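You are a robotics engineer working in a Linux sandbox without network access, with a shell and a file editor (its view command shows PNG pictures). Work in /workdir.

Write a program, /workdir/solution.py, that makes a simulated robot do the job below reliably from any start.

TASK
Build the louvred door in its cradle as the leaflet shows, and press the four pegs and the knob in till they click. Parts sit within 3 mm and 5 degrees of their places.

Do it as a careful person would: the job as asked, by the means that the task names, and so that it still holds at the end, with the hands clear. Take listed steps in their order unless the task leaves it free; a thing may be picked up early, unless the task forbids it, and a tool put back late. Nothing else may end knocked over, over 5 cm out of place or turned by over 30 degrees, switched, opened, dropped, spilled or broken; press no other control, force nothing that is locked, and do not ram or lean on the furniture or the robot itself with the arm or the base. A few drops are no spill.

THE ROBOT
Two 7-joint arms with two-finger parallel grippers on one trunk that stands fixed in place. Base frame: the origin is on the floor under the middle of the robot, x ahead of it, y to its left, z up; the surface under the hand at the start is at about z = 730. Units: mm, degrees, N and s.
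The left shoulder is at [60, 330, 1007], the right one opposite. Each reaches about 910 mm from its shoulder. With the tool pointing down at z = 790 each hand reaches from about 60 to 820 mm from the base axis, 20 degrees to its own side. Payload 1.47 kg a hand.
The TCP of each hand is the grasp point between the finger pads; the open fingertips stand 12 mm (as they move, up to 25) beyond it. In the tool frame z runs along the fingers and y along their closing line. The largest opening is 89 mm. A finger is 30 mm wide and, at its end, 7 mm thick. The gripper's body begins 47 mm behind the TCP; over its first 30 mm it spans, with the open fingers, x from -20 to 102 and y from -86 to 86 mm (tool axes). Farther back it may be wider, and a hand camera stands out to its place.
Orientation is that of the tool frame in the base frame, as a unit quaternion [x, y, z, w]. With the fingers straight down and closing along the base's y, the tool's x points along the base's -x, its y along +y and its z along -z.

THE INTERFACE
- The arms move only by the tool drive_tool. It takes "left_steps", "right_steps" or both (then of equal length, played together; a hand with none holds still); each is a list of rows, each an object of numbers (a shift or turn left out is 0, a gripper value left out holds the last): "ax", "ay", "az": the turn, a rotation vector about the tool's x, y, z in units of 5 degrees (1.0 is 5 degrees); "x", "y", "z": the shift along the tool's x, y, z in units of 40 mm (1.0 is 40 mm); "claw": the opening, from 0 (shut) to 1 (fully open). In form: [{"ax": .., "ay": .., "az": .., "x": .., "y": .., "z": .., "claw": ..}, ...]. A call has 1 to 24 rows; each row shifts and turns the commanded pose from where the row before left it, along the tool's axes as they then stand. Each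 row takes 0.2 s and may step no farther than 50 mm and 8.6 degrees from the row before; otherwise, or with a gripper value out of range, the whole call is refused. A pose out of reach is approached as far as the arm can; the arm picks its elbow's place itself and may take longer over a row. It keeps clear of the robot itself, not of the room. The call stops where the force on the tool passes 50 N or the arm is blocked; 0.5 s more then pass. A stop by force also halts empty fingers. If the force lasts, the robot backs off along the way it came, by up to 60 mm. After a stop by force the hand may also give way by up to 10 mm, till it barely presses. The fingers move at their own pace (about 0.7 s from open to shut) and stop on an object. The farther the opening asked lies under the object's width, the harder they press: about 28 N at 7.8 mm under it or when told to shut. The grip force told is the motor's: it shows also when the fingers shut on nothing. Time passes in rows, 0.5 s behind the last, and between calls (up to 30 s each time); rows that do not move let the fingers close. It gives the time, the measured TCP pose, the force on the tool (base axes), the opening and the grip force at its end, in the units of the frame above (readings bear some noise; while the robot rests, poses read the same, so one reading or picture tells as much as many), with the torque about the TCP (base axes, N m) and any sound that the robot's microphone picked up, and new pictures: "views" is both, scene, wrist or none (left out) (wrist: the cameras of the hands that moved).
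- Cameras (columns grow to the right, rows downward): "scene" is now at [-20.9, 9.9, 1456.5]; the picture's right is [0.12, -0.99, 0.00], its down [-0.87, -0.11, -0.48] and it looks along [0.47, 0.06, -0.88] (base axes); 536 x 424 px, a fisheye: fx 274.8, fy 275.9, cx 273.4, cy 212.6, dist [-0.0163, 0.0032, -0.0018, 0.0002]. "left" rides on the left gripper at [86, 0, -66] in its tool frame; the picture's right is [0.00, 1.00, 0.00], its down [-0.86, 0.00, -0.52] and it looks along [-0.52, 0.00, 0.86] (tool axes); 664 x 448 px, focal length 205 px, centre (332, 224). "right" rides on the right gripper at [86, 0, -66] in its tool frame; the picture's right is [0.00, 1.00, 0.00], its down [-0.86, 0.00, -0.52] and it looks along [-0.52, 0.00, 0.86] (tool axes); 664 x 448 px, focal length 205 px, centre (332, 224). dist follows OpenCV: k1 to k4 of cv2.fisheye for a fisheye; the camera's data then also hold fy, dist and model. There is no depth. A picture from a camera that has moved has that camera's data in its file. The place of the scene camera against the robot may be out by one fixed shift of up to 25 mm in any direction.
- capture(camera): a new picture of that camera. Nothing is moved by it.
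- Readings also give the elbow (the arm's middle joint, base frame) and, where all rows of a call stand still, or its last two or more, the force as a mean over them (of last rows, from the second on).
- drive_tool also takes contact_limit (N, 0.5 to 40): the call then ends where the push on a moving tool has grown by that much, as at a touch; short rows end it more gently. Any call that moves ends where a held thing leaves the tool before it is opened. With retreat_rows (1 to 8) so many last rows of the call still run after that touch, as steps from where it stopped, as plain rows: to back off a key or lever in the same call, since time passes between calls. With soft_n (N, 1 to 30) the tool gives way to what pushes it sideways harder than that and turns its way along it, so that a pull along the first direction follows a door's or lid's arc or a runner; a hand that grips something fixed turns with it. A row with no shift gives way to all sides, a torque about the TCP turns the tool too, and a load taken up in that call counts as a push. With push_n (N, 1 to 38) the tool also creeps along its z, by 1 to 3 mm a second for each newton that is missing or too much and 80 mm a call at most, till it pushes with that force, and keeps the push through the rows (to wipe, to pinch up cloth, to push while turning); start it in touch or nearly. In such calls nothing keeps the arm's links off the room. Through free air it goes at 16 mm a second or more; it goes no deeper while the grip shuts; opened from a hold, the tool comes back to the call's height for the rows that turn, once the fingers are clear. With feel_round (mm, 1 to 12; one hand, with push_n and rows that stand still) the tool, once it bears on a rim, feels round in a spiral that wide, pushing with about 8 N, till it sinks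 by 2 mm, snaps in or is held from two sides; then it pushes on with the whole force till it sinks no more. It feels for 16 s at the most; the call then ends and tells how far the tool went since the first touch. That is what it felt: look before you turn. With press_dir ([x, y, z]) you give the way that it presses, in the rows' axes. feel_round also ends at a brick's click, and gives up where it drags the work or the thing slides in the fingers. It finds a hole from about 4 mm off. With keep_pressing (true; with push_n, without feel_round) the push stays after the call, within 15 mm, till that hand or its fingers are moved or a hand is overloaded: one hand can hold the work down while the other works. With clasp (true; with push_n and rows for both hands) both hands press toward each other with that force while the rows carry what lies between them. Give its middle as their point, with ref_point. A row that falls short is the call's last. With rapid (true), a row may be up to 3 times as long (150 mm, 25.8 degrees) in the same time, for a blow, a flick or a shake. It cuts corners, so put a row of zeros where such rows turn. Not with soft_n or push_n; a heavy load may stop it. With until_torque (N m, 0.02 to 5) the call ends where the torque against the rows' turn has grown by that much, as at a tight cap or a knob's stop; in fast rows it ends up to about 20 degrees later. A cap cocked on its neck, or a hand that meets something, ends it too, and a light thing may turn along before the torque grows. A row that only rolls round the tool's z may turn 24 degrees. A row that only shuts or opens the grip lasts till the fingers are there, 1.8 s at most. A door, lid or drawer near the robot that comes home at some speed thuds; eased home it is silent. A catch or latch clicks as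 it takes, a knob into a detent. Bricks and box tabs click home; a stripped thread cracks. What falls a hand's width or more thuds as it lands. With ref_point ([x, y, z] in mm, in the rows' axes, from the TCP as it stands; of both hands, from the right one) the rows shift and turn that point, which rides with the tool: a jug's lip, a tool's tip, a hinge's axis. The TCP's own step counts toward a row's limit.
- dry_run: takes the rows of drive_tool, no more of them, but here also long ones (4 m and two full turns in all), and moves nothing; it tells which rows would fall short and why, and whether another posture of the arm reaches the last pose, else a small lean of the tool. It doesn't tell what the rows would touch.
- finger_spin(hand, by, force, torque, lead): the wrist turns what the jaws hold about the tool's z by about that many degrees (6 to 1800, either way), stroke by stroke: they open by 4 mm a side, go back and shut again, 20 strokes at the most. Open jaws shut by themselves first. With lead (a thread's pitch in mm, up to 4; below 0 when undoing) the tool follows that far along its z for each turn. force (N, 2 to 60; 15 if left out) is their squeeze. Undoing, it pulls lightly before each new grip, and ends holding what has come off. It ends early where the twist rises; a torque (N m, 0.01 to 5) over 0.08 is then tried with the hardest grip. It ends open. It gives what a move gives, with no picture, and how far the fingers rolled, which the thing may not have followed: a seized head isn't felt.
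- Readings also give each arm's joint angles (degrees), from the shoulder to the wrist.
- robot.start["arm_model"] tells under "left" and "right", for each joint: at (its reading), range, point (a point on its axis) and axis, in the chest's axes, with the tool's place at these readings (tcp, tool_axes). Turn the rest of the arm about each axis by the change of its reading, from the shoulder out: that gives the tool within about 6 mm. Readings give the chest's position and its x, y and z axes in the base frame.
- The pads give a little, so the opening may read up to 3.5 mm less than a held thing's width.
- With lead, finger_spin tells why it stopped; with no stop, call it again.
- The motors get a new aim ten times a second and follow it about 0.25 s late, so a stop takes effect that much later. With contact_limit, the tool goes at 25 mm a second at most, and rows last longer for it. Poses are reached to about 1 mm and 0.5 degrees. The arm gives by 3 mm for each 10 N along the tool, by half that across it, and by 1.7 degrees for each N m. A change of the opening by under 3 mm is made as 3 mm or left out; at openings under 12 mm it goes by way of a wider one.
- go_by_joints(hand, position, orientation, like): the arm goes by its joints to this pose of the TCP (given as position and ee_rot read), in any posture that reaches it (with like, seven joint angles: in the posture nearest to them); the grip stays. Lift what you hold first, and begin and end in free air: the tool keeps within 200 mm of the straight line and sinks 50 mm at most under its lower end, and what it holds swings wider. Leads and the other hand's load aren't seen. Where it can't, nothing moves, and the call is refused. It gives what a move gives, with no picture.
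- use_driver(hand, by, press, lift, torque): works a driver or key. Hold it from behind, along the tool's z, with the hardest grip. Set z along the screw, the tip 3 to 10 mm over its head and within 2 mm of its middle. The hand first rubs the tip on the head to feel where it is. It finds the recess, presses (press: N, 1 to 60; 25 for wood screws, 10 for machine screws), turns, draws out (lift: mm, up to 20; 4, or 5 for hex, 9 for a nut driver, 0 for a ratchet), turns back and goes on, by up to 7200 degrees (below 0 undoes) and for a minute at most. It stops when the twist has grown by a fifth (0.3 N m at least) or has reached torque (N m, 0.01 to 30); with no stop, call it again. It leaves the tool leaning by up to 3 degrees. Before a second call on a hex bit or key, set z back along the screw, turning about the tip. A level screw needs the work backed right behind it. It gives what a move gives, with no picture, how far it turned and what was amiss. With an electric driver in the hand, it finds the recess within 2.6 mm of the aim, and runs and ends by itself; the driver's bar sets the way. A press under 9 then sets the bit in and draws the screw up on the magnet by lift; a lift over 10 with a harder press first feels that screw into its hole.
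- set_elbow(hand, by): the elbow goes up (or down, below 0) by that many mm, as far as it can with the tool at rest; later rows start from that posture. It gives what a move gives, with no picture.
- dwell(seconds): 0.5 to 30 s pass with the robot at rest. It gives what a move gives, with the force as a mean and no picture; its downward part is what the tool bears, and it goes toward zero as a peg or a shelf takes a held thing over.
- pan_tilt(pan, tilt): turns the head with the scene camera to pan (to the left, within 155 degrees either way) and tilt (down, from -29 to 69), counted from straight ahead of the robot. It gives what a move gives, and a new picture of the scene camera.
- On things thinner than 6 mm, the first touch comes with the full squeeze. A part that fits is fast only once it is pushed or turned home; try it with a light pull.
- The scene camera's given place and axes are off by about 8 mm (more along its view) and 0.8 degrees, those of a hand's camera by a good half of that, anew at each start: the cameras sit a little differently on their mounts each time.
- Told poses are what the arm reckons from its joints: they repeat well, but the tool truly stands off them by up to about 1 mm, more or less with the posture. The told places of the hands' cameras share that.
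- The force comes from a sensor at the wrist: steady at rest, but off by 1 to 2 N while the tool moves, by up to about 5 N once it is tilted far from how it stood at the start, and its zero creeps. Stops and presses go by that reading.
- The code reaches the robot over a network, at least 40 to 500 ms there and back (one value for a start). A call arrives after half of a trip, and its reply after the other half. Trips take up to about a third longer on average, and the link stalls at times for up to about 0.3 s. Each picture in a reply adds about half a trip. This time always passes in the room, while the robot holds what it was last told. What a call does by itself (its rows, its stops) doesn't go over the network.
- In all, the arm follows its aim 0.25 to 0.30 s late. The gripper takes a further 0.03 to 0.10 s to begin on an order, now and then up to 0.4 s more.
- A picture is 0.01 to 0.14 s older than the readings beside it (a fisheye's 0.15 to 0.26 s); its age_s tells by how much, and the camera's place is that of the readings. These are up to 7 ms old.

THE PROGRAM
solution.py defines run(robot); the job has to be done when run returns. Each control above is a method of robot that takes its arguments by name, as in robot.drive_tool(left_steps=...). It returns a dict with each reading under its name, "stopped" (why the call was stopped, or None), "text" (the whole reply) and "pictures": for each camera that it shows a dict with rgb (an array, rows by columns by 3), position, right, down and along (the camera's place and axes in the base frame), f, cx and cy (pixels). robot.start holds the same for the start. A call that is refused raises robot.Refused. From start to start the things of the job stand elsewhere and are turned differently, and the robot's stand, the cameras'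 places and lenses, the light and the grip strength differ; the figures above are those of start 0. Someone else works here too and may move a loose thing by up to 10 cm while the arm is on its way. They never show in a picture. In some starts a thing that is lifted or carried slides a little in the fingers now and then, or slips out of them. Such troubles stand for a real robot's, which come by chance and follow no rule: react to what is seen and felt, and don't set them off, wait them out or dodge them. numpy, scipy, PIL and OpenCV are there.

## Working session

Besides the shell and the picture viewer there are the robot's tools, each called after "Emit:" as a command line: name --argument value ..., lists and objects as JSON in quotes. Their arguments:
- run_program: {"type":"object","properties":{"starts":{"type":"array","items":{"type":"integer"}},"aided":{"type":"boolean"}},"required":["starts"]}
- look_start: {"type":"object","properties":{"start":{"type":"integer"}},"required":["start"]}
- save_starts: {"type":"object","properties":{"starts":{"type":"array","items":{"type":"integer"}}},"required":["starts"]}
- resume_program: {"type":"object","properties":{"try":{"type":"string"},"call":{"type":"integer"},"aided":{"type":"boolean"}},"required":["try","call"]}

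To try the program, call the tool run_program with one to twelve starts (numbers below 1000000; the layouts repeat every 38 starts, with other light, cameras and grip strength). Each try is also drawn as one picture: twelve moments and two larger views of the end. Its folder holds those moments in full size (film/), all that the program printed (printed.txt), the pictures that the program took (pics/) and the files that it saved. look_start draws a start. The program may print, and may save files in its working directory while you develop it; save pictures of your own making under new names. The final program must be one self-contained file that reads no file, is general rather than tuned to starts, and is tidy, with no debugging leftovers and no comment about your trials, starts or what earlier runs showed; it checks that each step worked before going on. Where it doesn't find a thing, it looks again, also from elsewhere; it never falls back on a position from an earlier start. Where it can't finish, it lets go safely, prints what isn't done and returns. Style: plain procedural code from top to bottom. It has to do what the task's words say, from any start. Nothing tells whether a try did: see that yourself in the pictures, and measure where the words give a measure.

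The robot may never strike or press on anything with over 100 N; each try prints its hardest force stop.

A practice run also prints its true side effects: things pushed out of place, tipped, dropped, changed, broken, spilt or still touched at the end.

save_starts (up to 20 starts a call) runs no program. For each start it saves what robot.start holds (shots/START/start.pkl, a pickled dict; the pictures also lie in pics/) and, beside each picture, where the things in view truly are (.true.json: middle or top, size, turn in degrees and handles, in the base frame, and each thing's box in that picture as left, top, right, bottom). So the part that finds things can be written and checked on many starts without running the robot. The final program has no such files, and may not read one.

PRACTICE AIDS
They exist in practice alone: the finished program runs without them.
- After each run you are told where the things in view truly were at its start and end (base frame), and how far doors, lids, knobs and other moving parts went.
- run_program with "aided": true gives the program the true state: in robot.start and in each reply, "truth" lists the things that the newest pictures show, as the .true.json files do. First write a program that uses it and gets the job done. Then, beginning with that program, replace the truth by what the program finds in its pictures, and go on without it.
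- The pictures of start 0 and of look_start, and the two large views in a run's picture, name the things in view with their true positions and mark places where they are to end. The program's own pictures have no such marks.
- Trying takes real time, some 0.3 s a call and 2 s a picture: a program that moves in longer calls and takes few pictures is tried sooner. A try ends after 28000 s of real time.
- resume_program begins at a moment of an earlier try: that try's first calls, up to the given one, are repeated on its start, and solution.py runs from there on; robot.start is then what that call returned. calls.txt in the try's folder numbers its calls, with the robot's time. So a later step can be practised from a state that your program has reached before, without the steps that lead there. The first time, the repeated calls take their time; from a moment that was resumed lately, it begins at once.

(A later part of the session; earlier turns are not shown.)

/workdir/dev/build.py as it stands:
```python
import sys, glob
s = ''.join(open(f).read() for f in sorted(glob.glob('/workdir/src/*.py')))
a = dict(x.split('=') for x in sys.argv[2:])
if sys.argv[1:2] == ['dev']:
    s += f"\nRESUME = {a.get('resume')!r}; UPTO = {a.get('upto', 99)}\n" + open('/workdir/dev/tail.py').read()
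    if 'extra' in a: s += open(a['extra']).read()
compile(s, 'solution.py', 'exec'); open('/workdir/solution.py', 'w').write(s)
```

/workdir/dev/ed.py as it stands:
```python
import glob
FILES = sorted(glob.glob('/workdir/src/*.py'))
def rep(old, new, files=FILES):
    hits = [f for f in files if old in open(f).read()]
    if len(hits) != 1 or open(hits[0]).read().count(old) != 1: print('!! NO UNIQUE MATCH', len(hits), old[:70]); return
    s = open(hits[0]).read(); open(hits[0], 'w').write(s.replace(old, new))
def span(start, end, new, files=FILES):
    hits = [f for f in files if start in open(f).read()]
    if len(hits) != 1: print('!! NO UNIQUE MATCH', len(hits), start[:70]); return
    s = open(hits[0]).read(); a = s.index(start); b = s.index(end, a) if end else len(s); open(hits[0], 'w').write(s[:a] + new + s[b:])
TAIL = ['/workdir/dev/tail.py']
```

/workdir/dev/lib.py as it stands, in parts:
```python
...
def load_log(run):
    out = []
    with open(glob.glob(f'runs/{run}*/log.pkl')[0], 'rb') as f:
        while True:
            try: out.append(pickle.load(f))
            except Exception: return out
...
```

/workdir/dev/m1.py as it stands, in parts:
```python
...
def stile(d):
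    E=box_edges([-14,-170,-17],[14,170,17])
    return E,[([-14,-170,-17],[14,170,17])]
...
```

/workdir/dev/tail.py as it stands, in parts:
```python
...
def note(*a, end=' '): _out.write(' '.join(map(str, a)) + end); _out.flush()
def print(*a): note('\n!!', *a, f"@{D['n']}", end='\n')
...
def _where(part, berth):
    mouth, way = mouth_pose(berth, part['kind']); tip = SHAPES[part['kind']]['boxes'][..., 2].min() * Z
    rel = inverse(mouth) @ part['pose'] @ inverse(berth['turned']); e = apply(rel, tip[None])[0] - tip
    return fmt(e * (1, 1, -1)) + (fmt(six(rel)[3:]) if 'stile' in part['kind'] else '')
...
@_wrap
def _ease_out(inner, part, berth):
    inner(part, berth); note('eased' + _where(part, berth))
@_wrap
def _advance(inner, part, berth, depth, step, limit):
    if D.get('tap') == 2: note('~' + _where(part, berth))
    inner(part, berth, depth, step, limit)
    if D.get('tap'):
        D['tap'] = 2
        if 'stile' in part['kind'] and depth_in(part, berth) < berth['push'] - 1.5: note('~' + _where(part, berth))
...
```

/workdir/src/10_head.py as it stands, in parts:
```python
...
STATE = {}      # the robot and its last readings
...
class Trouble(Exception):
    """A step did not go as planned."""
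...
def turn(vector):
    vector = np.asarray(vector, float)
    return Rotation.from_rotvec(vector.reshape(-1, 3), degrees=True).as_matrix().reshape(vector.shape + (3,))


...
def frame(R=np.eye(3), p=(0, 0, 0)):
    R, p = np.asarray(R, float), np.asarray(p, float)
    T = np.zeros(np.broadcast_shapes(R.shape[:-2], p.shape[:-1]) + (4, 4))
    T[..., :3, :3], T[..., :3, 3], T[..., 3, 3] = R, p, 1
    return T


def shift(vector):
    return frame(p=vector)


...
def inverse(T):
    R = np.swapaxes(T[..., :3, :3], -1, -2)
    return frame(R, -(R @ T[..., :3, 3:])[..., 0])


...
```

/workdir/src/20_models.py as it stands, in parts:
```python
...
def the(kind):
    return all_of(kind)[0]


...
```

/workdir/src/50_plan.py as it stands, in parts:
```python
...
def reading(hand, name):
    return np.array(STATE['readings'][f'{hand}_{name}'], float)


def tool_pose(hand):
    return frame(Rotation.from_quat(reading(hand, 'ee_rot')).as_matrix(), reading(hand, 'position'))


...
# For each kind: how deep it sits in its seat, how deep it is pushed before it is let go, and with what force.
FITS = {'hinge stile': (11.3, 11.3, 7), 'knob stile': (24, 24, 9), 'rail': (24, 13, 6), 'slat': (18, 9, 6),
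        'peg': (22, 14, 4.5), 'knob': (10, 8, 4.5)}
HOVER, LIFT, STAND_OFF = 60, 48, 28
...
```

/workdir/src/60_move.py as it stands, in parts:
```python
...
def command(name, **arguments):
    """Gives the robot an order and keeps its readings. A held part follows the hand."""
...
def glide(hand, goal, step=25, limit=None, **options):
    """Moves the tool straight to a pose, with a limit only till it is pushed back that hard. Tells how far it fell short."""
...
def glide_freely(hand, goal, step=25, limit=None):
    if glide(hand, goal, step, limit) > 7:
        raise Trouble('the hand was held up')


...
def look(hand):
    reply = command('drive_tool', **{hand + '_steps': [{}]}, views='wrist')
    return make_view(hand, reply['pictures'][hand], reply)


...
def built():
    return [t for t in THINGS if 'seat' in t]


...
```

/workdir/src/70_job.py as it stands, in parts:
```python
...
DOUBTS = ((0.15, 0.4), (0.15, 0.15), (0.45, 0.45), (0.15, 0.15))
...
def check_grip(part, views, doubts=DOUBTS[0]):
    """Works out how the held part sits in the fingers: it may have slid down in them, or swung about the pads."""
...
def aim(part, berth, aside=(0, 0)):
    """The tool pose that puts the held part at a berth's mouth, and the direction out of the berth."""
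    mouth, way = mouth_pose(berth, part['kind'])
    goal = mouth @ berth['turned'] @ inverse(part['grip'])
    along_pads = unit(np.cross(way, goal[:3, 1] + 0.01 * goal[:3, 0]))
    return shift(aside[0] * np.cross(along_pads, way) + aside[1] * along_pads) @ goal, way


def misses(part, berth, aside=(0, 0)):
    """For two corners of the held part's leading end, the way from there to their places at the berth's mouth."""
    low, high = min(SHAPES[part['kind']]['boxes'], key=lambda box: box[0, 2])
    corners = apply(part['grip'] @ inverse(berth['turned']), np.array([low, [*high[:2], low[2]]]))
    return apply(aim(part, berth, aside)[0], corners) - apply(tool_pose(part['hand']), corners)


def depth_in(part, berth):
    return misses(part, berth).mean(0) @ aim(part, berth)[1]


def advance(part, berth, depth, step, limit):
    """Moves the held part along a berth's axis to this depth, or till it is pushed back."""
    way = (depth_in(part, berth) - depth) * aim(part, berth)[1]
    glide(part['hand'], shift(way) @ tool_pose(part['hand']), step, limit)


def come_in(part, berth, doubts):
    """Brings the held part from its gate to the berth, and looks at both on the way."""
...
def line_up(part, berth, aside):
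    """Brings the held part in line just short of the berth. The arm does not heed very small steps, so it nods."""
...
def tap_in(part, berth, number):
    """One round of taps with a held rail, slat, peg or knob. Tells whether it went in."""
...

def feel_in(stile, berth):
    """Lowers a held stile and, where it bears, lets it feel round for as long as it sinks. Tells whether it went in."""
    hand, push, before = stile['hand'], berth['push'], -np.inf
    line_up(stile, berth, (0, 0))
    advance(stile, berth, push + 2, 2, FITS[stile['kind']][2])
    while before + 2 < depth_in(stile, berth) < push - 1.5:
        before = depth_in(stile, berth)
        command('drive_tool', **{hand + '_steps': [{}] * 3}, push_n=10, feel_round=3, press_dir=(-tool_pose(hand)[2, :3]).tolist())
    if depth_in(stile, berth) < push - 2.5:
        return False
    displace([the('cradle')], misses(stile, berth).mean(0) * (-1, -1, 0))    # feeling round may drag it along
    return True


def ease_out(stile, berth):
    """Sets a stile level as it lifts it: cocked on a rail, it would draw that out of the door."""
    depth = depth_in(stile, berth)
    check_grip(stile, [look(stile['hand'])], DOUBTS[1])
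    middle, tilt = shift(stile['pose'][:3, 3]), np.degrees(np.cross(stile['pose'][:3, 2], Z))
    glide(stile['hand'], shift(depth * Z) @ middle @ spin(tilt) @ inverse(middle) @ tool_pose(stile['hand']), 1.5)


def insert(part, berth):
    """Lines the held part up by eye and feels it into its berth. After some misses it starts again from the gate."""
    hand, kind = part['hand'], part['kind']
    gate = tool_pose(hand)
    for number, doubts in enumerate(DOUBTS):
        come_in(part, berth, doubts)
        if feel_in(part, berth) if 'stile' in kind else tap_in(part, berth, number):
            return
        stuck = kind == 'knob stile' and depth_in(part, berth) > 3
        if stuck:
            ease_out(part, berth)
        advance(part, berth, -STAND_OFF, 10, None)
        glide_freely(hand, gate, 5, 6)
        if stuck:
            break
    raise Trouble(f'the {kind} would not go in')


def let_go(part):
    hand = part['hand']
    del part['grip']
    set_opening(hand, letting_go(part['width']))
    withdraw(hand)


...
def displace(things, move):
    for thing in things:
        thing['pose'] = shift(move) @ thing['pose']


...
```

Emit:
run_program --starts '[101,106,108,112,47,48,71,50]' --aided true

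```text
start 101: the program ran to its end; ended at 1065 s after 642 calls; force stops 0; side effects: none; picture: runs/047_start101/film.png
truly, at the start (base frame, mm): hinge stile middle [411.0, 353.0, 763.0], turned -90.0 degrees; knob stile middle [343.0, 353.0, 763.0], turned -90.0 degrees; tenoned rail middle [440.0, -20.0, 820.0], turned -90.0 degrees; tenoned rail middle [440.0, -100.0, 820.0], turned -90.0 degrees; louvre slat middle [522.0, -4.0, 808.0], turned -81.0 degrees; louvre slat middle [531.0, -64.0, 808.0], turned -81.0 degrees; louvre slat middle [540.0, -123.0, 808.0], turned -81.0 degrees; louvre slat middle [592.0, 6.0, 808.0], turned -81.0 degrees; louvre slat middle [601.0, -53.0, 808.0], turned -81.0 degrees; louvre slat middle [609.0, -113.0, 808.0], turned -81.0 degrees; louvre slat middle [661.0, 17.0, 808.0], turned -81.0 degrees; louvre slat middle [670.0, -43.0, 808.0], turned -81.0 degrees; louvre slat middle [679.0, -102.0, 808.0], turned -81.0 degrees; walnut peg middle [370.0, 16.0, 759.0], turned 90.0 degrees; walnut peg middle [328.0, -138.0, 736.0], turned 96.0 degrees; walnut peg middle [370.0, -60.0, 759.0], turned 90.0 degrees
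truly, at the end (base frame, mm): hinge stile middle [545.0, 260.0, 797.0], turned -90.0 degrees; knob stile middle [545.0, 260.0, 951.0], turned -90.0 degrees; tenoned rail middle [545.0, 410.0, 874.0], turned -90.0 degrees; tenoned rail middle [545.0, 110.0, 874.0], turned -90.0 degrees; louvre slat middle [545.0, 372.0, 868.0], turned -55.0 degrees; louvre slat middle [545.0, 288.0, 868.0], turned -55.0 degrees; louvre slat middle [545.0, 204.0, 868.0], turned -55.0 degrees; louvre slat middle [545.0, 344.0, 868.0], turned -55.0 degrees; louvre slat middle [545.0, 260.0, 868.0], turned -55.0 degrees; louvre slat middle [545.0, 176.0, 868.0], turned -55.0 degrees; louvre slat middle [545.0, 316.0, 868.0], turned -55.0 degrees; louvre slat middle [545.0, 232.0, 868.0], turned -55.0 degrees; louvre slat middle [545.0, 148.0, 868.0], turned -55.0 degrees; walnut peg middle [532.0, 110.0, 802.0], turned -90.0 degrees; walnut peg middle [532.0, 410.0, 946.0], turned -90.0 degrees; walnut peg middle [532.0, 410.0, 802.0], turned 90.0 degrees

start 106: the program ran to its end; ended at 1464 s after 807 calls; force stops 0; side effects: none; picture: runs/047_start106/film.png
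truly, at the start (base frame, mm): hinge stile middle [434.0, 331.0, 763.0], turned -101.0 degrees; knob stile middle [367.0, 344.0, 763.0], turned -101.0 degrees; tenoned rail middle [440.0, -20.0, 820.0], turned -90.0 degrees; tenoned rail middle [435.0, -264.0, 750.0], turned 146.0 degrees; louvre slat middle [538.0, -30.0, 808.0], turned -90.0 degrees; louvre slat middle [538.0, -90.0, 808.0], turned -90.0 degrees; louvre slat middle [538.0, -150.0, 808.0], turned -90.0 degrees; louvre slat middle [608.0, -31.0, 808.0], turned -90.0 degrees; louvre slat middle [608.0, -91.0, 808.0], turned -90.0 degrees; louvre slat middle [608.0, -151.0, 808.0], turned -90.0 degrees; louvre slat middle [678.0, -31.0, 808.0], turned -90.0 degrees; louvre slat middle [678.0, -91.0, 808.0], turned -90.0 degrees; louvre slat middle [678.0, -151.0, 808.0], turned -90.0 degrees; walnut peg middle [370.0, 16.0, 759.0], turned 90.0 degrees; walnut peg middle [480.0, -66.0, 736.0], turned -84.0 degrees; walnut peg middle [370.0, -60.0, 759.0], turned 90.0 degrees
truly, at the end (base frame, mm): hinge stile middle [545.0, 260.0, 797.0], turned -90.0 degrees; knob stile middle [545.0, 260.0, 951.0], turned -90.0 degrees; tenoned rail middle [545.0, 411.0, 874.0], turned -90.0 degrees; tenoned rail middle [545.0, 111.0, 874.0], turned -90.0 degrees; louvre slat middle [545.0, 372.0, 868.0], turned -55.0 degrees; louvre slat middle [545.0, 288.0, 868.0], turned -55.0 degrees; louvre slat middle [545.0, 204.0, 868.0], turned -55.0 degrees; louvre slat middle [545.0, 344.0, 868.0], turned -55.0 degrees; louvre slat middle [545.0, 260.0, 868.0], turned -55.0 degrees; louvre slat middle [545.0, 176.0, 868.0], turned -55.0 degrees; louvre slat middle [545.0, 316.0, 868.0], turned 125.0 degrees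; louvre slat middle [545.0, 232.0, 868.0], turned 125.0 degrees; louvre slat middle [545.0, 148.0, 868.0], turned -55.0 degrees; walnut peg middle [532.0, 110.0, 802.0], turned -90.0 degrees; walnut peg middle [532.0, 410.0, 946.0], turned 90.0 degrees; walnut peg middle [532.0, 410.0, 802.0], turned 90.0 degrees

start 108: the program ran to its end; ended at 637 s after 402 calls; force stops 5, the hardest at 74 N; side effects: door upper is still touched; door slat2 is still touched; door slat5 is still touched; picture: runs/047_start108/film.png
truly, at the start (base frame, mm): hinge stile middle [373.0, 193.0, 763.0], turned -91.0 degrees; knob stile middle [305.0, 194.0, 763.0], turned -91.0 degrees; tenoned rail middle [390.0, -120.0, 820.0], turned -90.0 degrees; tenoned rail middle [390.0, -200.0, 820.0], turned -90.0 degrees; louvre slat middle [491.0, -106.0, 808.0], turned -94.0 degrees; louvre slat middle [487.0, -166.0, 808.0], turned -94.0 degrees; louvre slat middle [483.0, -226.0, 808.0], turned -94.0 degrees; louvre slat middle [561.0, -111.0, 808.0], turned -94.0 degrees; louvre slat middle [557.0, -171.0, 808.0], turned -94.0 degrees; louvre slat middle [553.0, -230.0, 808.0], turned -94.0 degrees; louvre slat middle [631.0, -116.0, 808.0], turned -94.0 degrees; louvre slat middle [627.0, -175.0, 808.0], turned -94.0 degrees; louvre slat middle [623.0, -235.0, 808.0], turned -94.0 degrees; walnut peg middle [336.0, -39.0, 736.0], turned -12.0 degrees; walnut peg middle [282.0, -95.0, 736.0], turned 89.0 degrees; walnut peg middle [384.0, -280.0, 736.0], turned 45.0 degrees
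truly, at the end (base frame, mm): hinge stile middle [378.0, 205.0, 767.0], turned -91.0 degrees; knob stile middle [307.0, 214.0, 919.0], turned -94.0 degrees; tenoned rail middle [350.0, 359.0, 838.0], turned -93.0 degrees; tenoned rail middle [340.0, 56.0, 836.0], turned -91.0 degrees; louvre slat middle [351.0, 318.0, 832.0], turned -59.0 degrees; louvre slat middle [346.0, 234.0, 831.0], turned -60.0 degrees; louvre slat middle [345.0, 149.0, 831.0], turned -59.0 degrees; louvre slat middle [348.0, 289.0, 831.0], turned -59.0 degrees; louvre slat middle [346.0, 204.0, 831.0], turned -59.0 degrees; louvre slat middle [344.0, 121.0, 831.0], turned -59.0 degrees; louvre slat middle [347.0, 261.0, 831.0], turned 121.0 degrees; louvre slat middle [345.0, 177.0, 831.0], turned -59.0 degrees; louvre slat middle [343.0, 94.0, 831.0], turned -59.0 degrees; walnut peg middle [336.0, -39.0, 736.0], turned -12.0 degrees; walnut peg middle [282.0, -95.0, 736.0], turned 89.0 degrees; walnut peg middle [384.0, -280.0, 736.0], turned 45.0 degrees

start 112: the program ran to its end; ended at 602 s after 389 calls; force stops 0; side effects: door upper is still touched; door slat2 is still touched; door slat5 is still touched; door rail1 does not stay where it was left; door slat8 does not stay where it was left; door slat6 does not stay where it was left; picture: runs/047_start112/film.png
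truly, at the start (base frame, mm): hinge stile middle [312.0, 126.0, 763.0], turned -92.0 degrees; knob stile middle [244.0, 129.0, 763.0], turned -92.0 degrees; tenoned rail middle [340.0, -170.0, 820.0], turned -90.0 degrees; tenoned rail middle [340.0, -250.0, 820.0], turned -90.0 degrees; louvre slat middle [421.0, -174.0, 808.0], turned -85.0 degrees; louvre slat middle [426.0, -233.0, 808.0], turned -85.0 degrees; louvre slat middle [431.0, -293.0, 808.0], turned -85.0 degrees; louvre slat middle [490.0, -168.0, 808.0], turned -85.0 degrees; louvre slat middle [495.0, -228.0, 808.0], turned -85.0 degrees; louvre slat middle [500.0, -287.0, 808.0], turned -85.0 degrees; louvre slat middle [560.0, -162.0, 808.0], turned -85.0 degrees; louvre slat middle [565.0, -222.0, 808.0], turned -85.0 degrees; louvre slat middle [570.0, -281.0, 808.0], turned -85.0 degrees; walnut peg middle [228.0, -237.0, 736.0], turned 84.0 degrees; walnut peg middle [270.0, -172.0, 759.0], turned 90.0 degrees; walnut peg middle [270.0, -210.0, 759.0], turned 90.0 degrees
truly, at the end (base frame, mm): hinge stile middle [360.0, 125.0, 751.0], turned -91.0 degrees; knob stile middle [237.0, 134.0, 860.0], turned -91.0 degrees; tenoned rail middle [302.0, 279.0, 800.0], turned -92.0 degrees; tenoned rail middle [292.0, -25.0, 794.0], turned -91.0 degrees; louvre slat middle [307.0, 239.0, 796.0], turned -68.0 degrees; louvre slat middle [295.0, 155.0, 784.0], turned -75.0 degrees; louvre slat middle [299.0, 70.0, 791.0], turned -70.0 degrees; louvre slat middle [302.0, 210.0, 790.0], turned -70.0 degrees; louvre slat middle [297.0, 124.0, 787.0], turned -71.0 degrees; louvre slat middle [298.0, 42.0, 791.0], turned -70.0 degrees; louvre slat middle [301.0, 182.0, 791.0], turned -70.0 degrees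; louvre slat middle [299.0, 98.0, 790.0], turned -71.0 degrees; louvre slat middle [298.0, 14.0, 791.0], turned -70.0 degrees; walnut peg middle [228.0, -237.0, 736.0], turned 84.0 degrees; walnut peg middle [270.0, -172.0, 759.0], turned 90.0 degrees; walnut peg middle [270.0, -210.0, 759.0], turned 90.0 degrees

start 47: the program ran to its end; ended at 1532 s after 772 calls; force stops 0; side effects: none; picture: runs/047_start47/film.png
truly, at the start (base frame, mm): hinge stile middle [363.0, 242.0, 763.0], turned -87.0 degrees; knob stile middle [295.0, 238.0, 763.0], turned -87.0 degrees; tenoned rail middle [390.0, -20.0, 820.0], turned -90.0 degrees; tenoned rail middle [390.0, -100.0, 820.0], turned -90.0 degrees; louvre slat middle [486.0, -17.0, 808.0], turned -90.0 degrees; louvre slat middle [486.0, -77.0, 808.0], turned -90.0 degrees; louvre slat middle [486.0, -137.0, 808.0], turned -90.0 degrees; louvre slat middle [556.0, -17.0, 808.0], turned -90.0 degrees; louvre slat middle [556.0, -77.0, 808.0], turned -90.0 degrees; louvre slat middle [556.0, -137.0, 808.0], turned -90.0 degrees; louvre slat middle [626.0, -18.0, 808.0], turned -90.0 degrees; louvre slat middle [626.0, -78.0, 808.0], turned -90.0 degrees; louvre slat middle [626.0, -138.0, 808.0], turned -90.0 degrees; walnut peg middle [431.0, -35.0, 736.0], turned 25.0 degrees; walnut peg middle [285.0, -17.0, 736.0], turned 92.0 degrees; walnut peg middle [386.0, -187.0, 736.0], turned 66.0 degrees
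truly, at the end (base frame, mm): hinge stile middle [495.0, 260.0, 797.0], turned -90.0 degrees; knob stile middle [496.0, 260.0, 951.0], turned -90.0 degrees; tenoned rail middle [496.0, 410.0, 874.0], turned -90.0 degrees; tenoned rail middle [495.0, 110.0, 874.0], turned -90.0 degrees; louvre slat middle [495.0, 372.0, 868.0], turned -55.0 degrees; louvre slat middle [495.0, 288.0, 868.0], turned -55.0 degrees; louvre slat middle [495.0, 204.0, 868.0], turned -55.0 degrees; louvre slat middle [495.0, 344.0, 868.0], turned -55.0 degrees; louvre slat middle [495.0, 260.0, 868.0], turned -55.0 degrees; louvre slat middle [495.0, 176.0, 868.0], turned -55.0 degrees; louvre slat middle [495.0, 316.0, 868.0], turned -55.0 degrees; louvre slat middle [495.0, 232.0, 868.0], turned -55.0 degrees; louvre slat middle [495.0, 148.0, 868.0], turned -55.0 degrees; walnut peg middle [482.0, 410.0, 802.0], turned 90.0 degrees; walnut peg middle [483.0, 410.0, 946.0], turned 90.0 degrees; walnut peg middle [482.0, 110.0, 802.0], turned 89.0 degrees

start 48: the program ran to its end; ended at 1369 s after 711 calls; force stops 0; side effects: none; picture: runs/047_start48/film.png
truly, at the start (base frame, mm): hinge stile middle [367.0, 249.0, 763.0], turned -88.0 degrees; knob stile middle [299.0, 247.0, 763.0], turned -88.0 degrees; tenoned rail middle [390.0, -20.0, 820.0], turned -90.0 degrees; tenoned rail middle [390.0, -100.0, 820.0], turned -90.0 degrees; louvre slat middle [480.0, -5.0, 808.0], turned -90.0 degrees; louvre slat middle [480.0, -65.0, 808.0], turned -90.0 degrees; louvre slat middle [480.0, -125.0, 808.0], turned -90.0 degrees; louvre slat middle [550.0, -5.0, 808.0], turned -90.0 degrees; louvre slat middle [550.0, -65.0, 808.0], turned -90.0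 degrees; louvre slat middle [550.0, -125.0, 808.0], turned -90.0 degrees; louvre slat middle [620.0, -5.0, 808.0], turned -90.0 degrees; louvre slat middle [620.0, -65.0, 808.0], turned -90.0 degrees; louvre slat middle [620.0, -125.0, 808.0], turned -90.0 degrees; walnut peg middle [278.0, -47.0, 736.0], turned 88.0 degrees; walnut peg middle [426.0, -74.0, 736.0], turned 81.0 degrees; walnut peg middle [406.0, -169.0, 736.0], turned -152.0 degrees
truly, at the end (base frame, mm): hinge stile middle [495.0, 260.0, 797.0], turned -90.0 degrees; knob stile middle [495.0, 260.0, 951.0], turned -90.0 degrees; tenoned rail middle [495.0, 410.0, 874.0], turned -90.0 degrees; tenoned rail middle [495.0, 110.0, 874.0], turned -90.0 degrees; louvre slat middle [495.0, 372.0, 868.0], turned -55.0 degrees; louvre slat middle [495.0, 288.0, 868.0], turned -55.0 degrees; louvre slat middle [495.0, 204.0, 868.0], turned -55.0 degrees; louvre slat middle [495.0, 344.0, 868.0], turned -55.0 degrees; louvre slat middle [495.0, 260.0, 868.0], turned -55.0 degrees; louvre slat middle [495.0, 176.0, 868.0], turned -55.0 degrees; louvre slat middle [495.0, 316.0, 868.0], turned -55.0 degrees; louvre slat middle [495.0, 232.0, 868.0], turned -55.0 degrees; louvre slat middle [495.0, 148.0, 868.0], turned -55.0 degrees; walnut peg middle [482.0, 410.0, 946.0], turned 90.0 degrees; walnut peg middle [482.0, 110.0, 802.0], turned -90.0 degrees; walnut peg middle [482.0, 410.0, 802.0], turned 90.0 degrees

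start 71: the program ran to its end; ended at 623 s after 368 calls; force stops 4, the hardest at 71 N; side effects: door upper is still touched; door slat5 is still touched; picture: runs/047_start71/film.png
truly, at the start (base frame, mm): hinge stile middle [372.0, 273.0, 763.0], turned -95.0 degrees; knob stile middle [304.0, 280.0, 763.0], turned -95.0 degrees; tenoned rail middle [390.0, -20.0, 820.0], turned -90.0 degrees; tenoned rail middle [390.0, -100.0, 820.0], turned -90.0 degrees; louvre slat middle [492.0, -10.0, 808.0], turned -91.0 degrees; louvre slat middle [491.0, -70.0, 808.0], turned -91.0 degrees; louvre slat middle [491.0, -130.0, 808.0], turned -91.0 degrees; louvre slat middle [562.0, -10.0, 808.0], turned -91.0 degrees; louvre slat middle [561.0, -70.0, 808.0], turned -91.0 degrees; louvre slat middle [561.0, -130.0, 808.0], turned -91.0 degrees; louvre slat middle [632.0, -11.0, 808.0], turned -91.0 degrees; louvre slat middle [631.0, -71.0, 808.0], turned -91.0 degrees; louvre slat middle [631.0, -131.0, 808.0], turned -91.0 degrees; walnut peg middle [320.0, 16.0, 759.0], turned 90.0 degrees; walnut peg middle [426.0, -34.0, 736.0], turned -94.0 degrees; walnut peg middle [405.0, -172.0, 736.0], turned -25.0 degrees
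truly, at the end (base frame, mm): hinge stile middle [353.0, 296.0, 764.0], turned -93.0 degrees; knob stile middle [327.0, 304.0, 930.0], turned -96.0 degrees; tenoned rail middle [352.0, 449.0, 842.0], turned -95.0 degrees; tenoned rail middle [335.0, 147.0, 841.0], turned -93.0 degrees; louvre slat middle [350.0, 410.0, 836.0], turned -59.0 degrees; louvre slat middle [344.0, 323.0, 835.0], turned -58.0 degrees; louvre slat middle [340.0, 239.0, 835.0], turned -58.0 degrees; louvre slat middle [347.0, 379.0, 835.0], turned -58.0 degrees; louvre slat middle [342.0, 296.0, 835.0], turned -58.0 degrees; louvre slat middle [338.0, 211.0, 835.0], turned -58.0 degrees; louvre slat middle [346.0, 351.0, 835.0], turned -58.0 degrees; louvre slat middle [341.0, 267.0, 835.0], turned -58.0 degrees; louvre slat middle [337.0, 184.0, 835.0], turned -58.0 degrees; walnut peg middle [320.0, 16.0, 759.0], turned 90.0 degrees; walnut peg middle [426.0, -34.0, 736.0], turned -94.0 degrees; walnut peg middle [405.0, -172.0, 736.0], turned -25.0 degrees

start 50: the program ran to its end; ended at 1101 s after 674 calls; force stops 0; side effects: none; picture: runs/047_start50/film.png
truly, at the start (base frame, mm): hinge stile middle [373.0, 247.0, 763.0], turned -96.0 degrees; knob stile middle [305.0, 255.0, 763.0], turned -96.0 degrees; tenoned rail middle [390.0, -20.0, 820.0], turned -90.0 degrees; tenoned rail middle [390.0, -100.0, 820.0], turned -90.0 degrees; louvre slat middle [475.0, 5.0, 808.0], turned -90.0 degrees; louvre slat middle [475.0, -55.0, 808.0], turned -90.0 degrees; louvre slat middle [475.0, -115.0, 808.0], turned -90.0 degrees; louvre slat middle [545.0, 5.0, 808.0], turned -90.0 degrees; louvre slat middle [545.0, -55.0, 808.0], turned -90.0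 degrees; louvre slat middle [545.0, -115.0, 808.0], turned -90.0 degrees; louvre slat middle [615.0, 5.0, 808.0], turned -90.0 degrees; louvre slat middle [615.0, -55.0, 808.0], turned -90.0 degrees; louvre slat middle [615.0, -115.0, 808.0], turned -90.0 degrees; walnut peg middle [320.0, 16.0, 759.0], turned 90.0 degrees; walnut peg middle [274.0, -30.0, 736.0], turned -136.0 degrees; walnut peg middle [337.0, -180.0, 736.0], turned 3.0 degrees
truly, at the end (base frame, mm): hinge stile middle [495.0, 260.0, 797.0], turned -90.0 degrees; knob stile middle [495.0, 260.0, 951.0], turned -90.0 degrees; tenoned rail middle [495.0, 410.0, 874.0], turned -90.0 degrees; tenoned rail middle [495.0, 110.0, 874.0], turned -90.0 degrees; louvre slat middle [495.0, 372.0, 868.0], turned -55.0 degrees; louvre slat middle [495.0, 288.0, 868.0], turned -55.0 degrees; louvre slat middle [495.0, 204.0, 868.0], turned -55.0 degrees; louvre slat middle [495.0, 344.0, 868.0], turned -55.0 degrees; louvre slat middle [495.0, 260.0, 868.0], turned -55.0 degrees; louvre slat middle [495.0, 176.0, 868.0], turned -55.0 degrees; louvre slat middle [495.0, 316.0, 868.0], turned -55.0 degrees; louvre slat middle [495.0, 232.0, 868.0], turned -55.0 degrees; louvre slat middle [495.0, 148.0, 868.0], turned 125.0 degrees; walnut peg middle [482.0, 110.0, 802.0], turned -90.0 degrees; walnut peg middle [482.0, 410.0, 802.0], turned 90.0 degrees; walnut peg middle [482.0, 410.0, 946.0], turned -90.0 degrees
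```

```bash
cd /workdir; for s in 101 106 108 112 47 48 71 50; do echo "== $s"; awk '/^12 knob/{f=1} /^13 /{f=0} f' runs/047_start$s/out.txt | cut -c1-520 | head -24; done
```

```text
== 101
12 knob st@335 | L c6 w28 t0>0 d1.3 m91@338 g28.1 T(-0.0 -0.1 24.4)(0.0 0.1 0.0) m80@363 t=559
survey t=617 cpu=11 cradle(545.0 260.2) 
== 106
12 knob st@346 | L c5 w28 t0>0 d1.0 m90@350 g28.1 OFF (0, 0, 0.8) T(0.2 0.3 24.5)(0.0 0.1 -0.1) m81@372 t=632
survey t=697 cpu=12 cradle(545.7 260.3) peg:3
== 108
12 knob st@366 | R c5 w28 t15>15 d0.9 m89@370 g28.2 OFF (1.5, 0, 0.45) ~(0.6 0.2 0.7)(0.3 -0.1 -0.1) <feel  it sank and bears again, or i> <feel > <feel > t(-1.5 4.4 12.6)(1.4 -0.9 0.5) s39@394 short8@395 eased(-2.5 4.1 8.0)(-0.3 0.2 1.0) 
!! knob stile: the knob stile would not go in @397
[stop@398 stopped (right hand): the force on the tool passed its limit] 
!! knob stile: the arm was held up @398
[stop@399 stopped (right hand): the force on the tool passed its limit] 
!! knob stile: the arm was held up @399
[stop@400 stopped (right hand): the force on the tool passed its limit] 
!! knob stile: the arm was held up @400
[stop@401 stopped (right hand): the force on the tool passed its limit] 
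!! knob stile: the arm was held up @401
[stop@402 stopped (right hand): the force on the tool passed its limit] 
!! Not done: knob stile, peg, peg, peg, peg, knob @402
end t=637 real=1491 cpu=66 looks=81
== 112
12 knob st@352 | R c4 w28 t0>0 d1.1 m91@356 g28.0 OFF (2.3, 0, 0) ~(-0.2 -0.1 0.5)(-0.1 -0.0 0.1) <feel  it sank and bears again, or i> <feel > t(-0.4 5.6 13.7)(0.4 0.1 -0.2) short8@381 eased(1.2 3.7 7.7)(-0.4 0.1 -0.3) short4@382 
!! knob stile: the knob stile would not go in @383

!! knob stile: the arm was held up @384

!! knob stile: the arm was held up @385

!! knob stile: the arm was held up @387

!! knob stile: the arm was held up @388

!! Not done: knob stile, peg, peg, peg, peg, knob @389
end t=602 real=1391 cpu=67 looks=81
== 47
12 knob st@364 | R c6 w28 t30>30 d1.0 m89@367 g28.1 OFF (0, 0, 0.8) T(-0.1 -0.3 24.6)(0.6 -0.1 0.1) m63@387 t=701
survey t=773 cpu=11 cradle(495.6 259.6) 
== 48
12 knob st@331 | R c6 w28 t30>30 d1.5 m90@334 g28.1 OFF (2.3, 0, 0) ~(0.0 0.2 -1.2)(0.1 -0.4 -0.2) <feel > t(-3.0 -0.2 -0.1)(0.3 -0.1 1.3) short7@352 T(0.2 0.4 24.1)(0.0 0.3 0.0) m89@368 t=622
survey t=683 cpu=11 cradle(495.0 260.5) 
== 71
12 knob st@337 | R c7 w28 t30>30 d0.7 m89@340 g28.1 OFF (-1.2, 1, -0.5) ~(0.3 0.4 3.0)(-0.2 0.2 0.1) <feel > <feel > t(3.1 7.6 13.5)(1.9 -0.2 -0.1) short10@361 eased(1.9 7.4 10.4)(-0.8 0.4 0.5) short4@362 
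!! knob stile: the knob stile would not go in @363

!! knob stile: the arm was held up @364
[stop@365 stopped (right hand): the force on the tool passed its limit] 
!! knob stile: the arm was held up @365
[stop@366 stopped (right hand): the force on the tool passed its limit] 
!! knob stile: the arm was held up @366
[stop@367 stopped (right hand): the force on the tool passed its limit] 
!! knob stile: the arm was held up @367
[stop@368 stopped (right hand): the force on the tool passed its limit] 
!! Not done: knob stile, peg, peg, peg, peg, knob @368
end t=622 real=1395 cpu=67 looks=81
== 50
12 knob st@368 | L c7 w28 t30>30 d0.7 m72@371 g28.1 T(0.0 0.1 24.2)(-0.1 0.3 -0.1) m60@392 t=603
survey t=665 cpu=11 cradle(494.8 260.0) 
```

```bash
cd /workdir; for a in "108 388 399" "112 375 385" "71 354 365"; do set -- $a; echo == $1; awk -v a=$2 -v b=$3 '$1>=a && $1<=b' runs/047_start$1/cmd.txt | cut -c1-150; done; cat > dev/k8.py <<'E'
exec(open('dev/lib.py').read())
for run in sys.argv[1:]:
    L=load_log(run); print(run)
    for e in [e for e in L if e['tag']=='grip knob stile'][-2:]:
        print(e['n'],[(t['name'][:7],t['centre'],t['yaw'],t['tilt']) for t in e['truth'] if 'stile' in t['name'] or 'tenon' in t['name'] or 'cradle' in t['name']])
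E
python dev/k8.py 047_start108 047_start112 047_start71
```

```text
== 108
388 582 dr r (495.8 153.7 994.3) w28.2 f(-0.8 -0.7 -2.0) 5 
389 583 dr r (496.6 154.1 992.8) w28.2 f(-0.3 -0.7 -1.9) 5 
390 585 dr r (496.9 154.0 987.7) w28.2 f(-0.5 -0.6 0.1) 9 stopped in row 8 (right hand): the force on the to
391 590 dr r (497.4 153.0 981.1) w28.2 f(-0.9 0.4 0.9)  stopped in row 3 (right hand): it sank and bears a
392 607 dr r (495.9 155.8 976.2) w28.2 f(-4.5 3.3 6.0)  
393 624 dr r (494.5 157.7 975.6) w28.2 f(-2.3 -2.2 6.9)  
394 624 dr r (494.7 157.7 975.5) w28.2 f(-1.9 -1.9 7.0)  
395 627 dr r (494.1 158.3 980.7) w28.2 f(0.2 0.5 -7.1)  
396 628 dr r (494.9 157.2 1019.0) w28.2 f(-0.6 -0.1 -7.1)  
397 631 dr r (448.9 154.2 1014.0) w28.2 f(-0.5 -0.1 -7.2) 6 
398 633 go r (318.8 197.5 907.5) w34.9 f(-0.8 -3.0 0.6)  stopped (right hand): the force on the tool passed
399 634 go r (317.6 204.1 905.5) w34.6 f(1.4 -3.2 0.2)  stopped (right hand): the force on the tool passed
== 112
375 558 dr r (447.1 109.5 993.2) w28.0 f(0.4 0.3 -2.0) 5 
376 559 dr r (447.1 110.4 989.1) w28.0 f(0.5 0.0 -1.6) 5 
377 561 dr r (447.0 110.3 985.6) w28.0 f(0.5 0.4 -1.6) 9 stopped in row 7 (right hand): the force on the to
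378 571 dr r (445.3 113.7 973.8) w28.0 f(0.7 0.9 -0.8)  stopped in row 3 (right hand): it sank and bears a
379 588 dr r (446.8 115.8 972.4) w28.0 f(-4.0 -2.9 6.1)  
380 589 dr r (446.9 115.8 972.4) w28.0 f(-3.7 -3.0 6.5)  
381 592 dr r (448.4 114.3 978.6) w28.0 f(-1.5 0.3 -7.3)  
382 593 dr r (448.0 114.9 1017.9) w28.0 f(-0.1 -0.1 -7.0)  
383 596 dr r (399.8 110.8 1011.9) w28.0 f(0.4 0.1 -6.9) 6 
384 597 go r (240.1 140.6 887.3) w37.2 f(-7.9 3.0 22.7)  
385 598 go r (243.3 136.5 835.6) w36.8 f(-3.6 0.3 13.8)  
== 71
354 568 dr r (494.7 246.6 1020.6) w28.1 f(-0.2 0.0 -2.2) 6 
355 569 dr r (494.4 246.8 1020.9) w28.1 f(-0.2 0.0 -2.3)  
356 571 dr r (494.4 248.0 1000.0) w28.1 f(-0.2 0.1 -2.2) 5 
357 574 dr r (494.1 248.4 990.2) w28.1 f(-0.3 -0.1 -1.6) 9 stopped in row 10 (right hand): the force on the t
358 592 dr r (495.5 249.9 980.5) w28.1 f(-1.6 1.2 7.0)  
359 608 dr r (496.8 254.4 979.2) w28.1 f(-2.9 -6.9 6.9)  
360 609 dr r (496.8 254.7 979.3) w28.1 f(-2.8 -6.9 6.7)  
361 612 dr r (495.9 255.8 982.9) w28.1 f(-1.0 -2.9 -4.4)  
362 614 dr r (496.3 257.3 1024.8) w28.1 f(-0.9 0.0 -8.0)  
363 617 dr r (450.0 248.2 1018.7) w28.1 f(-0.1 -0.1 -7.5) 6 
364 618 go r (348.7 285.4 945.7) w28.1 f(3.9 -1.8 9.8)  
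365 619 go r (342.1 288.4 928.6) w28.1 f(0.9 -0.6 -5.2)  stopped (right hand): the force on the tool passed
047_start108
385 [('hinge s', [496.0, 160.0, 797.0], -90.0, 90), ('knob st', [495.0, 162.0, 1003.0], -90.0, 90), ('tenoned', [495.0, 310.0, 874.0], -90.0, 0), ('tenoned', [495.0, 10.0, 874.0], -90.0, 0)]
394 [('hinge s', [495.0, 160.0, 797.0], -90.0, 90), ('knob st', [495.0, 167.0, 964.0], -89.0, 91), ('tenoned', [494.0, 313.0, 875.0], -90.0, 2), ('tenoned', [495.0, 11.0, 874.0], -90.0, 1)]
047_start112
370 [('hinge s', [445.0, 110.0, 797.0], -90.0, 90), ('knob st', [445.0, 110.0, 1005.0], -90.0, 90), ('tenoned', [445.0, 260.0, 874.0], -90.0, 0), ('tenoned', [445.0, -40.0, 874.0], -90.0, 0)]
380 [('hinge s', [445.0, 110.0, 797.0], -90.0, 90), ('knob st', [447.0, 116.0, 963.0], -90.0, 90), ('tenoned', [446.0, 263.0, 875.0], -90.0, 2), ('tenoned', [446.0, -40.0, 874.0], -90.0, 1)]
047_start71
355 [('hinge s', [495.0, 260.0, 797.0], -90.0, 90), ('knob st', [494.0, 260.0, 1004.0], -90.0, 90), ('tenoned', [495.0, 410.0, 874.0], -90.0, 0), ('tenoned', [495.0, 110.0, 874.0], -91.0, 0)]
360 [('hinge s', [495.0, 261.0, 797.0], -90.0, 90), ('knob st', [496.0, 269.0, 963.0], -90.0, 90), ('tenoned', [496.0, 414.0, 875.0], -90.0, 3), ('tenoned', [495.0, 112.0, 874.0], -90.0, 1)]
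```

```bash
cd /workdir; cat > /tmp/e3.py <<'E'
exec(open('dev/ed.py').read())
span('def feel_in(stile, berth):','def let_go(','''def feel_in(stile, berth):
    """Lowers the hinge stile and, where it bears on the cradle's rim, lets it feel round. Tells whether it went in."""
    hand, push = stile['hand'], berth['push']
    line_up(stile, berth, (0, 0))
    advance(stile, berth, push + 2, 2, FITS[stile['kind']][2])
    if depth_in(stile, berth) < push - 1.5:
        command('drive_tool', **{hand + '_steps': [{}] * 3}, push_n=10, feel_round=3, press_dir=(-tool_pose(hand)[2, :3]).tolist())
    if depth_in(stile, berth) < push - 2.5:
        return False
    displace([the('cradle')], misses(stile, berth).mean(0) * (-1, -1, 0))    # feeling round may drag it along
    return True


def rock_home(stile, berth):
    """Works the knob stile down both rails. Lifted from there it might take them along, so if it sticks it is let go."""
    hand, push, entry = stile['hand'], berth['push'], misses(stile, berth).mean(0) * (-1, -1, 0)
    for aside in ((0, 0), (0, 1.5), (0, -1.5), (1.2, 0), (-1.2, 0), (0, 3), (0, -3), (2.4, 0), (-2.4, 0), (0, 0)):
        if depth_in(stile, berth) > push - 1.5:
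            return
        check_grip(stile, [look(hand)], DOUBTS[1])
        glide(hand, shift(entry - (depth_in(stile, berth) - 1) * Z) @ aim(stile, berth, aside)[0], 1)
        advance(stile, berth, push + 2, 1.5, 10)
    let_go(stile)
    raise Trouble('the knob stile stuck on its way down')


def lower_onto_rails(stile, berth):
    """One round of light taps with the knob stile; the loose rails would follow if it slid on them. Tells whether it went on."""
    for aside in ((0, 0), (1.5, 0), (-1.5, 0), (0, 2), (0, -2)):
        line_up(stile, berth, aside)
        advance(stile, berth, 10, 1.2, FITS['knob stile'][2])
        if depth_in(stile, berth) > 7:
            advance(stile, berth, berth['push'] + 2, 2, 9)
            rock_home(stile, berth)
            return True
        advance(stile, berth, -7, 3, None)
    return False


def insert(part, berth):
    """Lines the held part up by eye and feels it into its berth. After some misses it starts again from the gate."""
    hand, kind = part['hand'], part['kind']
    gate = tool_pose(hand)
    for number, doubts in enumerate(DOUBTS):
        come_in(part, berth, doubts)
        stile_move = {'hinge stile': feel_in, 'knob stile': lower_onto_rails}.get(kind)
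        if stile_move(part, berth) if stile_move else tap_in(part, berth, number):
            return
        advance(part, berth, -STAND_OFF, 10, None)
        glide_freely(hand, gate, 5, 6)
    raise Trouble(f'the {kind} would not go in')


''')
rep("'knob stile': (24, 24, 9)","'knob stile': (24, 24, 4.5)")
rep("""def _ease_out(inner, part, berth):
    inner(part, berth); note('eased' + _where(part, berth))
""","""def _lower_onto_rails(inner, part, berth):
    D['ks'] = 1
    try: r = inner(part, berth)
    finally: D['ks'] = 0
    note(('T' if r else 't') + _where(part, berth)); return r
""",TAIL)
rep("""    inner(part, berth, depth, step, limit)
""","""    inner(part, berth, depth, step, limit)
    if D.get('ks') and limit and (depth > 12 and depth_in(part, berth) < 22.5 or depth_in(part, berth) < 7): note('~' + _where(part, berth))
""",TAIL)
E
python /tmp/e3.py; cat > dev/x_off.py <<'E'
ERR = [(2.3, 0, 0), (1.5, 0, 0.45), (-1.2, 1, -0.5), (0, 3, 0), (0, -3.5, 0), (-2, -2, 0.3), (0, 0, 1.1), (0,4.5,0)]
@_wrap
def _check_owner(inner, views, part, owner):
    inner(views, part, owner)
    e = D.pop('err', None) if len(views) == 3 else None
    if e:
        C = the('cradle')['pose']; M = C @ frame(turn(e[2] * Z), (e[0], e[1], 0)) @ inverse(C)
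        for t in [the('cradle')] + built(): t['pose'] = M @ t['pose']
def _truth():
    look(STATE['working']); return ' '.join(f"{t['name'][:2]}{t['centre'][0]:.0f},{t['centre'][1]:.0f},{t['centre'][2]:.0f}/{t['tilt']}" for t in D['truth'] if 'stile' in t['name'] or 'tenon' in t['name'])
@_wrap
def _insert(inner, part, berth):
    if part['kind'] != 'knob stile': return inner(part, berth)
    hand = part['hand']; gate = tool_pose(hand); base = reading(hand, 'force')[2]
    for e in ERR:
        D['err'] = e; note('\nOFF', e); inner(part, berth); note(_truth())
        advance(part, berth, 12, 2, None); d = base - reading(hand, 'force')[2]
        if d > 0.7: note(f'LOAD{d:.1f}'); advance(part, berth, 25, 2, 8); return
        advance(part, berth, -STAND_OFF, 4, None); glide(hand, gate, 10)
    inner(part, berth)
E
ls runs/047_start112/state35*; grep -c REF runs/047_start112/cmd.txt; python dev/build.py dev upto=13 resume=/workdir/runs/047_start112/state352.pkl extra=dev/x_off.py; sed -n 350,354p runs/047_start112/calls.txt | cut -c1-120
```

```text
runs/047_start112/state35.pkl
runs/047_start112/state352.pkl
0
350 527.9 s drive_tool
351 529.7 s drive_tool
352 530.5 s drive_tool
353 532.1 s go_by_joints
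354 534.0 s go_by_joints
```

Emit:
resume_program --try "runs/047_start112" --call 352 --aided true

```text
start 112: the program ran to its end; ended at 1221 s after 480 calls; force stops 0; side effects: none; picture: runs/048_start112/film.png
truly, at the start (base frame, mm): hinge stile middle [312.0, 126.0, 763.0], turned -92.0 degrees; knob stile middle [244.0, 129.0, 763.0], turned -92.0 degrees; tenoned rail middle [340.0, -170.0, 820.0], turned -90.0 degrees; tenoned rail middle [340.0, -250.0, 820.0], turned -90.0 degrees; louvre slat middle [421.0, -174.0, 808.0], turned -85.0 degrees; louvre slat middle [426.0, -233.0, 808.0], turned -85.0 degrees; louvre slat middle [431.0, -293.0, 808.0], turned -85.0 degrees; louvre slat middle [490.0, -168.0, 808.0], turned -85.0 degrees; louvre slat middle [495.0, -228.0, 808.0], turned -85.0 degrees; louvre slat middle [500.0, -287.0, 808.0], turned -85.0 degrees; louvre slat middle [560.0, -162.0, 808.0], turned -85.0 degrees; louvre slat middle [565.0, -222.0, 808.0], turned -85.0 degrees; louvre slat middle [570.0, -281.0, 808.0], turned -85.0 degrees; walnut peg middle [228.0, -237.0, 736.0], turned 84.0 degrees; walnut peg middle [270.0, -172.0, 759.0], turned 90.0 degrees; walnut peg middle [270.0, -210.0, 759.0], turned 90.0 degrees
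truly, at the end (base frame, mm): hinge stile middle [445.0, 111.0, 797.0], turned -90.0 degrees; knob stile middle [445.0, 110.0, 951.0], turned -90.0 degrees; tenoned rail middle [445.0, 260.0, 874.0], turned -90.0 degrees; tenoned rail middle [446.0, -40.0, 874.0], turned -90.0 degrees; louvre slat middle [445.0, 223.0, 868.0], turned -55.0 degrees; louvre slat middle [445.0, 139.0, 868.0], turned -55.0 degrees; louvre slat middle [445.0, 55.0, 868.0], turned -55.0 degrees; louvre slat middle [445.0, 195.0, 868.0], turned -55.0 degrees; louvre slat middle [445.0, 111.0, 868.0], turned -55.0 degrees; louvre slat middle [445.0, 27.0, 868.0], turned -55.0 degrees; louvre slat middle [445.0, 167.0, 868.0], turned -55.0 degrees; louvre slat middle [445.0, 83.0, 868.0], turned -55.0 degrees; louvre slat middle [445.0, -1.0, 868.0], turned -55.0 degrees; walnut peg middle [228.0, -237.0, 736.0], turned 84.0 degrees; walnut peg middle [315.0, -329.0, 736.0], turned 132.0 degrees; white knob middle [270.0, -286.0, 766.0], turned 90.0 degrees
```

```bash
cd /workdir; cat $(ls -d runs/* | tail -1)/out.txt | cut -c1-900
```

```text
12 knob st@352 | R c4 w28 t0>0 d0.9 m91@356 g28.0 
OFF (2.3, 0, 0) short3@378 ~(-0.3 -0.4 6.9)(0.6 -0.3 -0.0) short10@386 ~(0.9 0.1 0.1)(-0.3 -0.4 -0.2) T(-1.1 0.2 24.7)(-0.3 0.2 0.2) hi445,110,797/90 kn446,110,951/90 te445,260,874/0 te446,-40,874/0 
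OFF (1.5, 0, 0.45) short4@407 ~(-0.0 -0.2 6.4)(-0.2 -0.3 0.1) short11@414 ~(1.1 0.5 -0.6)(-0.1 0.0 -0.2) T(-1.6 0.7 24.6)(0.6 0.0 -0.2) hi445,110,797/90 kn445,110,951/91 te445,260,874/0 te446,-40,874/0 
OFF (-1.2, 1, -0.5) short9@430 ~(-0.0 0.1 1.4)(-0.2 0.3 0.0) short9@434 ~(2.2 0.1 1.4)(0.1 -0.1 0.0) short8@437 ~(-1.7 -0.7 2.2)(-0.4 0.2 0.0) short9@440 ~(0.1 1.6 1.2)(-0.1 -0.1 -0.1) short8@443 ~(-0.7 -1.8 1.9)(-0.1 0.4 0.0) t(-0.1 -1.7 -7.3)(0.1 0.4 0.0) T(0.1 -0.3 24.9)(-0.1 0.1 -0.1) hi445,110,797/90 kn445,110,951/90 te445,260,874/0 te445,-40,874/0 
OFF (0, 3, 0) short9@474 ~(-0.1 -0.4 1.3)(-0.0 -0.1 -0.1) short9@482 ~(1.2 -0.6 1.2)(0.0 0.1 0.1) short9@490 ~(-1.4 0.1 1.3)(0.0 0.3 -0.4) short9@494 ~(0.4 2.2 1.1)(0.1 -0.1 0.1) T(0.3 -2.3 25.0)(0.0 -0.0 0.2) hi445,110,797/90 kn446,111,951/90 te445,260,874/0 te446,-40,874/0 
OFF (0, -3.5, 0) short9@519 ~(0.3 1.0 1.0)(-0.0 0.2 0.2) short10@527 ~(2.1 0.2 0.2)(0.2 -0.4 -0.3) short9@535 ~(-1.1 0.0 1.4)(-0.0 0.0 -0.1) short8@538 ~(0.2 2.6 2.3)(-0.0 0.0 -0.1) short9@541 ~(0.2 -1.6 1.2)(-0.1 -0.2 -0.1) t(-0.2 -2.7 -6.9)(-0.4 -0.1 -0.1) T(-0.1 0.2 24.9)(-0.0 -0.0 -0.1) hi445,110,797/90 kn445,110,951/90 te445,260,874/0 te446,-40,874/0 
OFF (-2, -2, 0.3) short8@567 ~(0.5 0.6 1.7)(0.2 -0.1 0.2) short9@575 ~(1.9 0.2 1.4)(0.1 0.0 0.1) short9@578 ~(-1.8 0.2 1.4)(0.1 0.0 0.1) ~(0.4 2.4 8.1)(0.1 -0.1 0.2) short18@589 ~(0.8 2.3 8.3)(0.1 -0.0 -0.1) h(-0.1 0.8 3.3)@590 short17@592 ~(0.9 3.3 9.1)(-0.1 -0.2 -0.0) h(-0.0 -1.3 2.9)@593 short17@595 ~(1.0 1.8 9.1)(0.1 -0.0 0.1) h(0.3 0.4 2.6)@596 short16@598 ~(1.7 2.1 9.7)(0.0 -0.0 0.1) short17@601 ~(0.1 2.3 9.5)(0.1 -0.5 -0.1) short17@604 ~(1.3 4.7 9.2)(0.2 -0.1 -0.3) short15@607 ~(0.5 0.1 11.1)(-0.4 -0.2 -0.0) h(0.0 0.2 -9.9)@608 s9@608 short15@610 ~(3.4 0.7 11.0)(-0.3 -0.4 -0.0) h(-0.1 0.9 3.9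)@611 short14@613 ~(0.6 2.0 12.0)(0.8 -0.2 -0.3) h(0.2 -1.0 -3.5)@614 s25@614 short15@616 ~(0.3 1.5 10.9)(-0.5 0.1 -0.2) 
!! knob stile: the knob stile stuck on its way down @618
survey t=957 cpu=20 cradle(445.7 110.5) knob st:0
m20@658 1 rail@658 m52@659 t=977
2 rail@659 m27@660 m0@665 
!! rail: the rail is not in its seat @665
survey t=1039 cpu=20 cradle(445.8 110.5) rail:1
m70@703 3 slat@703 m70@704 t=1059
4 slat@704 m76@705 t=1060
5 slat@705 m80@706 t=1061
6 slat@706 m81@707 t=1062
7 slat@707 m80@708 t=1063
8 slat@708 m80@709 t=1064
9 slat@709 m72@710 t=1065
10 slat@710 m82@711 t=1066
11 slat@711 m79@712 t=1067
12 knob st@712 | R c4 w28 t4>0 d1.1 m83@715 JAM replan | R c4 w28 t4>0 d1.2 m83@726 JAM replan | R c4 w28 t4>0 d1.6 m86@737 JAM replan | R c4 w28 t3>0 d1.3 m84@748 short3@753 short3@754 JAM replan | R c4 w28 t3>0 d0.8 m82@759 short3@764 JAM replan | R c4 w28 t3>0 d1.8 m86@770 g28.0 
OFF (2.3, 0, 0) short11@789 ~(-0.1 0.0 -1.5)(0.0 0.3 0.0) short11@792 ~(1.4 0.3 -1.1)(0.3 0.2 0.0) T(-1.6 0.4 24.4)(0.1 -0.3 0.1) hi445,111,797/90 kn446,110,951/91 te445,260,874/0 te446,-40,874/0 
OFF (1.5, 0, 0.45) short10@813 ~(0.1 -0.1 0.3)(0.1 -0.1 -0.3) short11@817 ~(1.5 -0.3 -0.7)(-0.4 0.4 0.0) T(-1.3 1.1 24.2)(-0.3 -0.2 0.0) hi445,111,797/90 kn445,110,951/90 te445,260,874/0 te446,-40,874/0 LOAD0.9 m79@831 t=1218

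!! The door is built. @832
end t=1221 real=2130 cpu=66 looks=94
```

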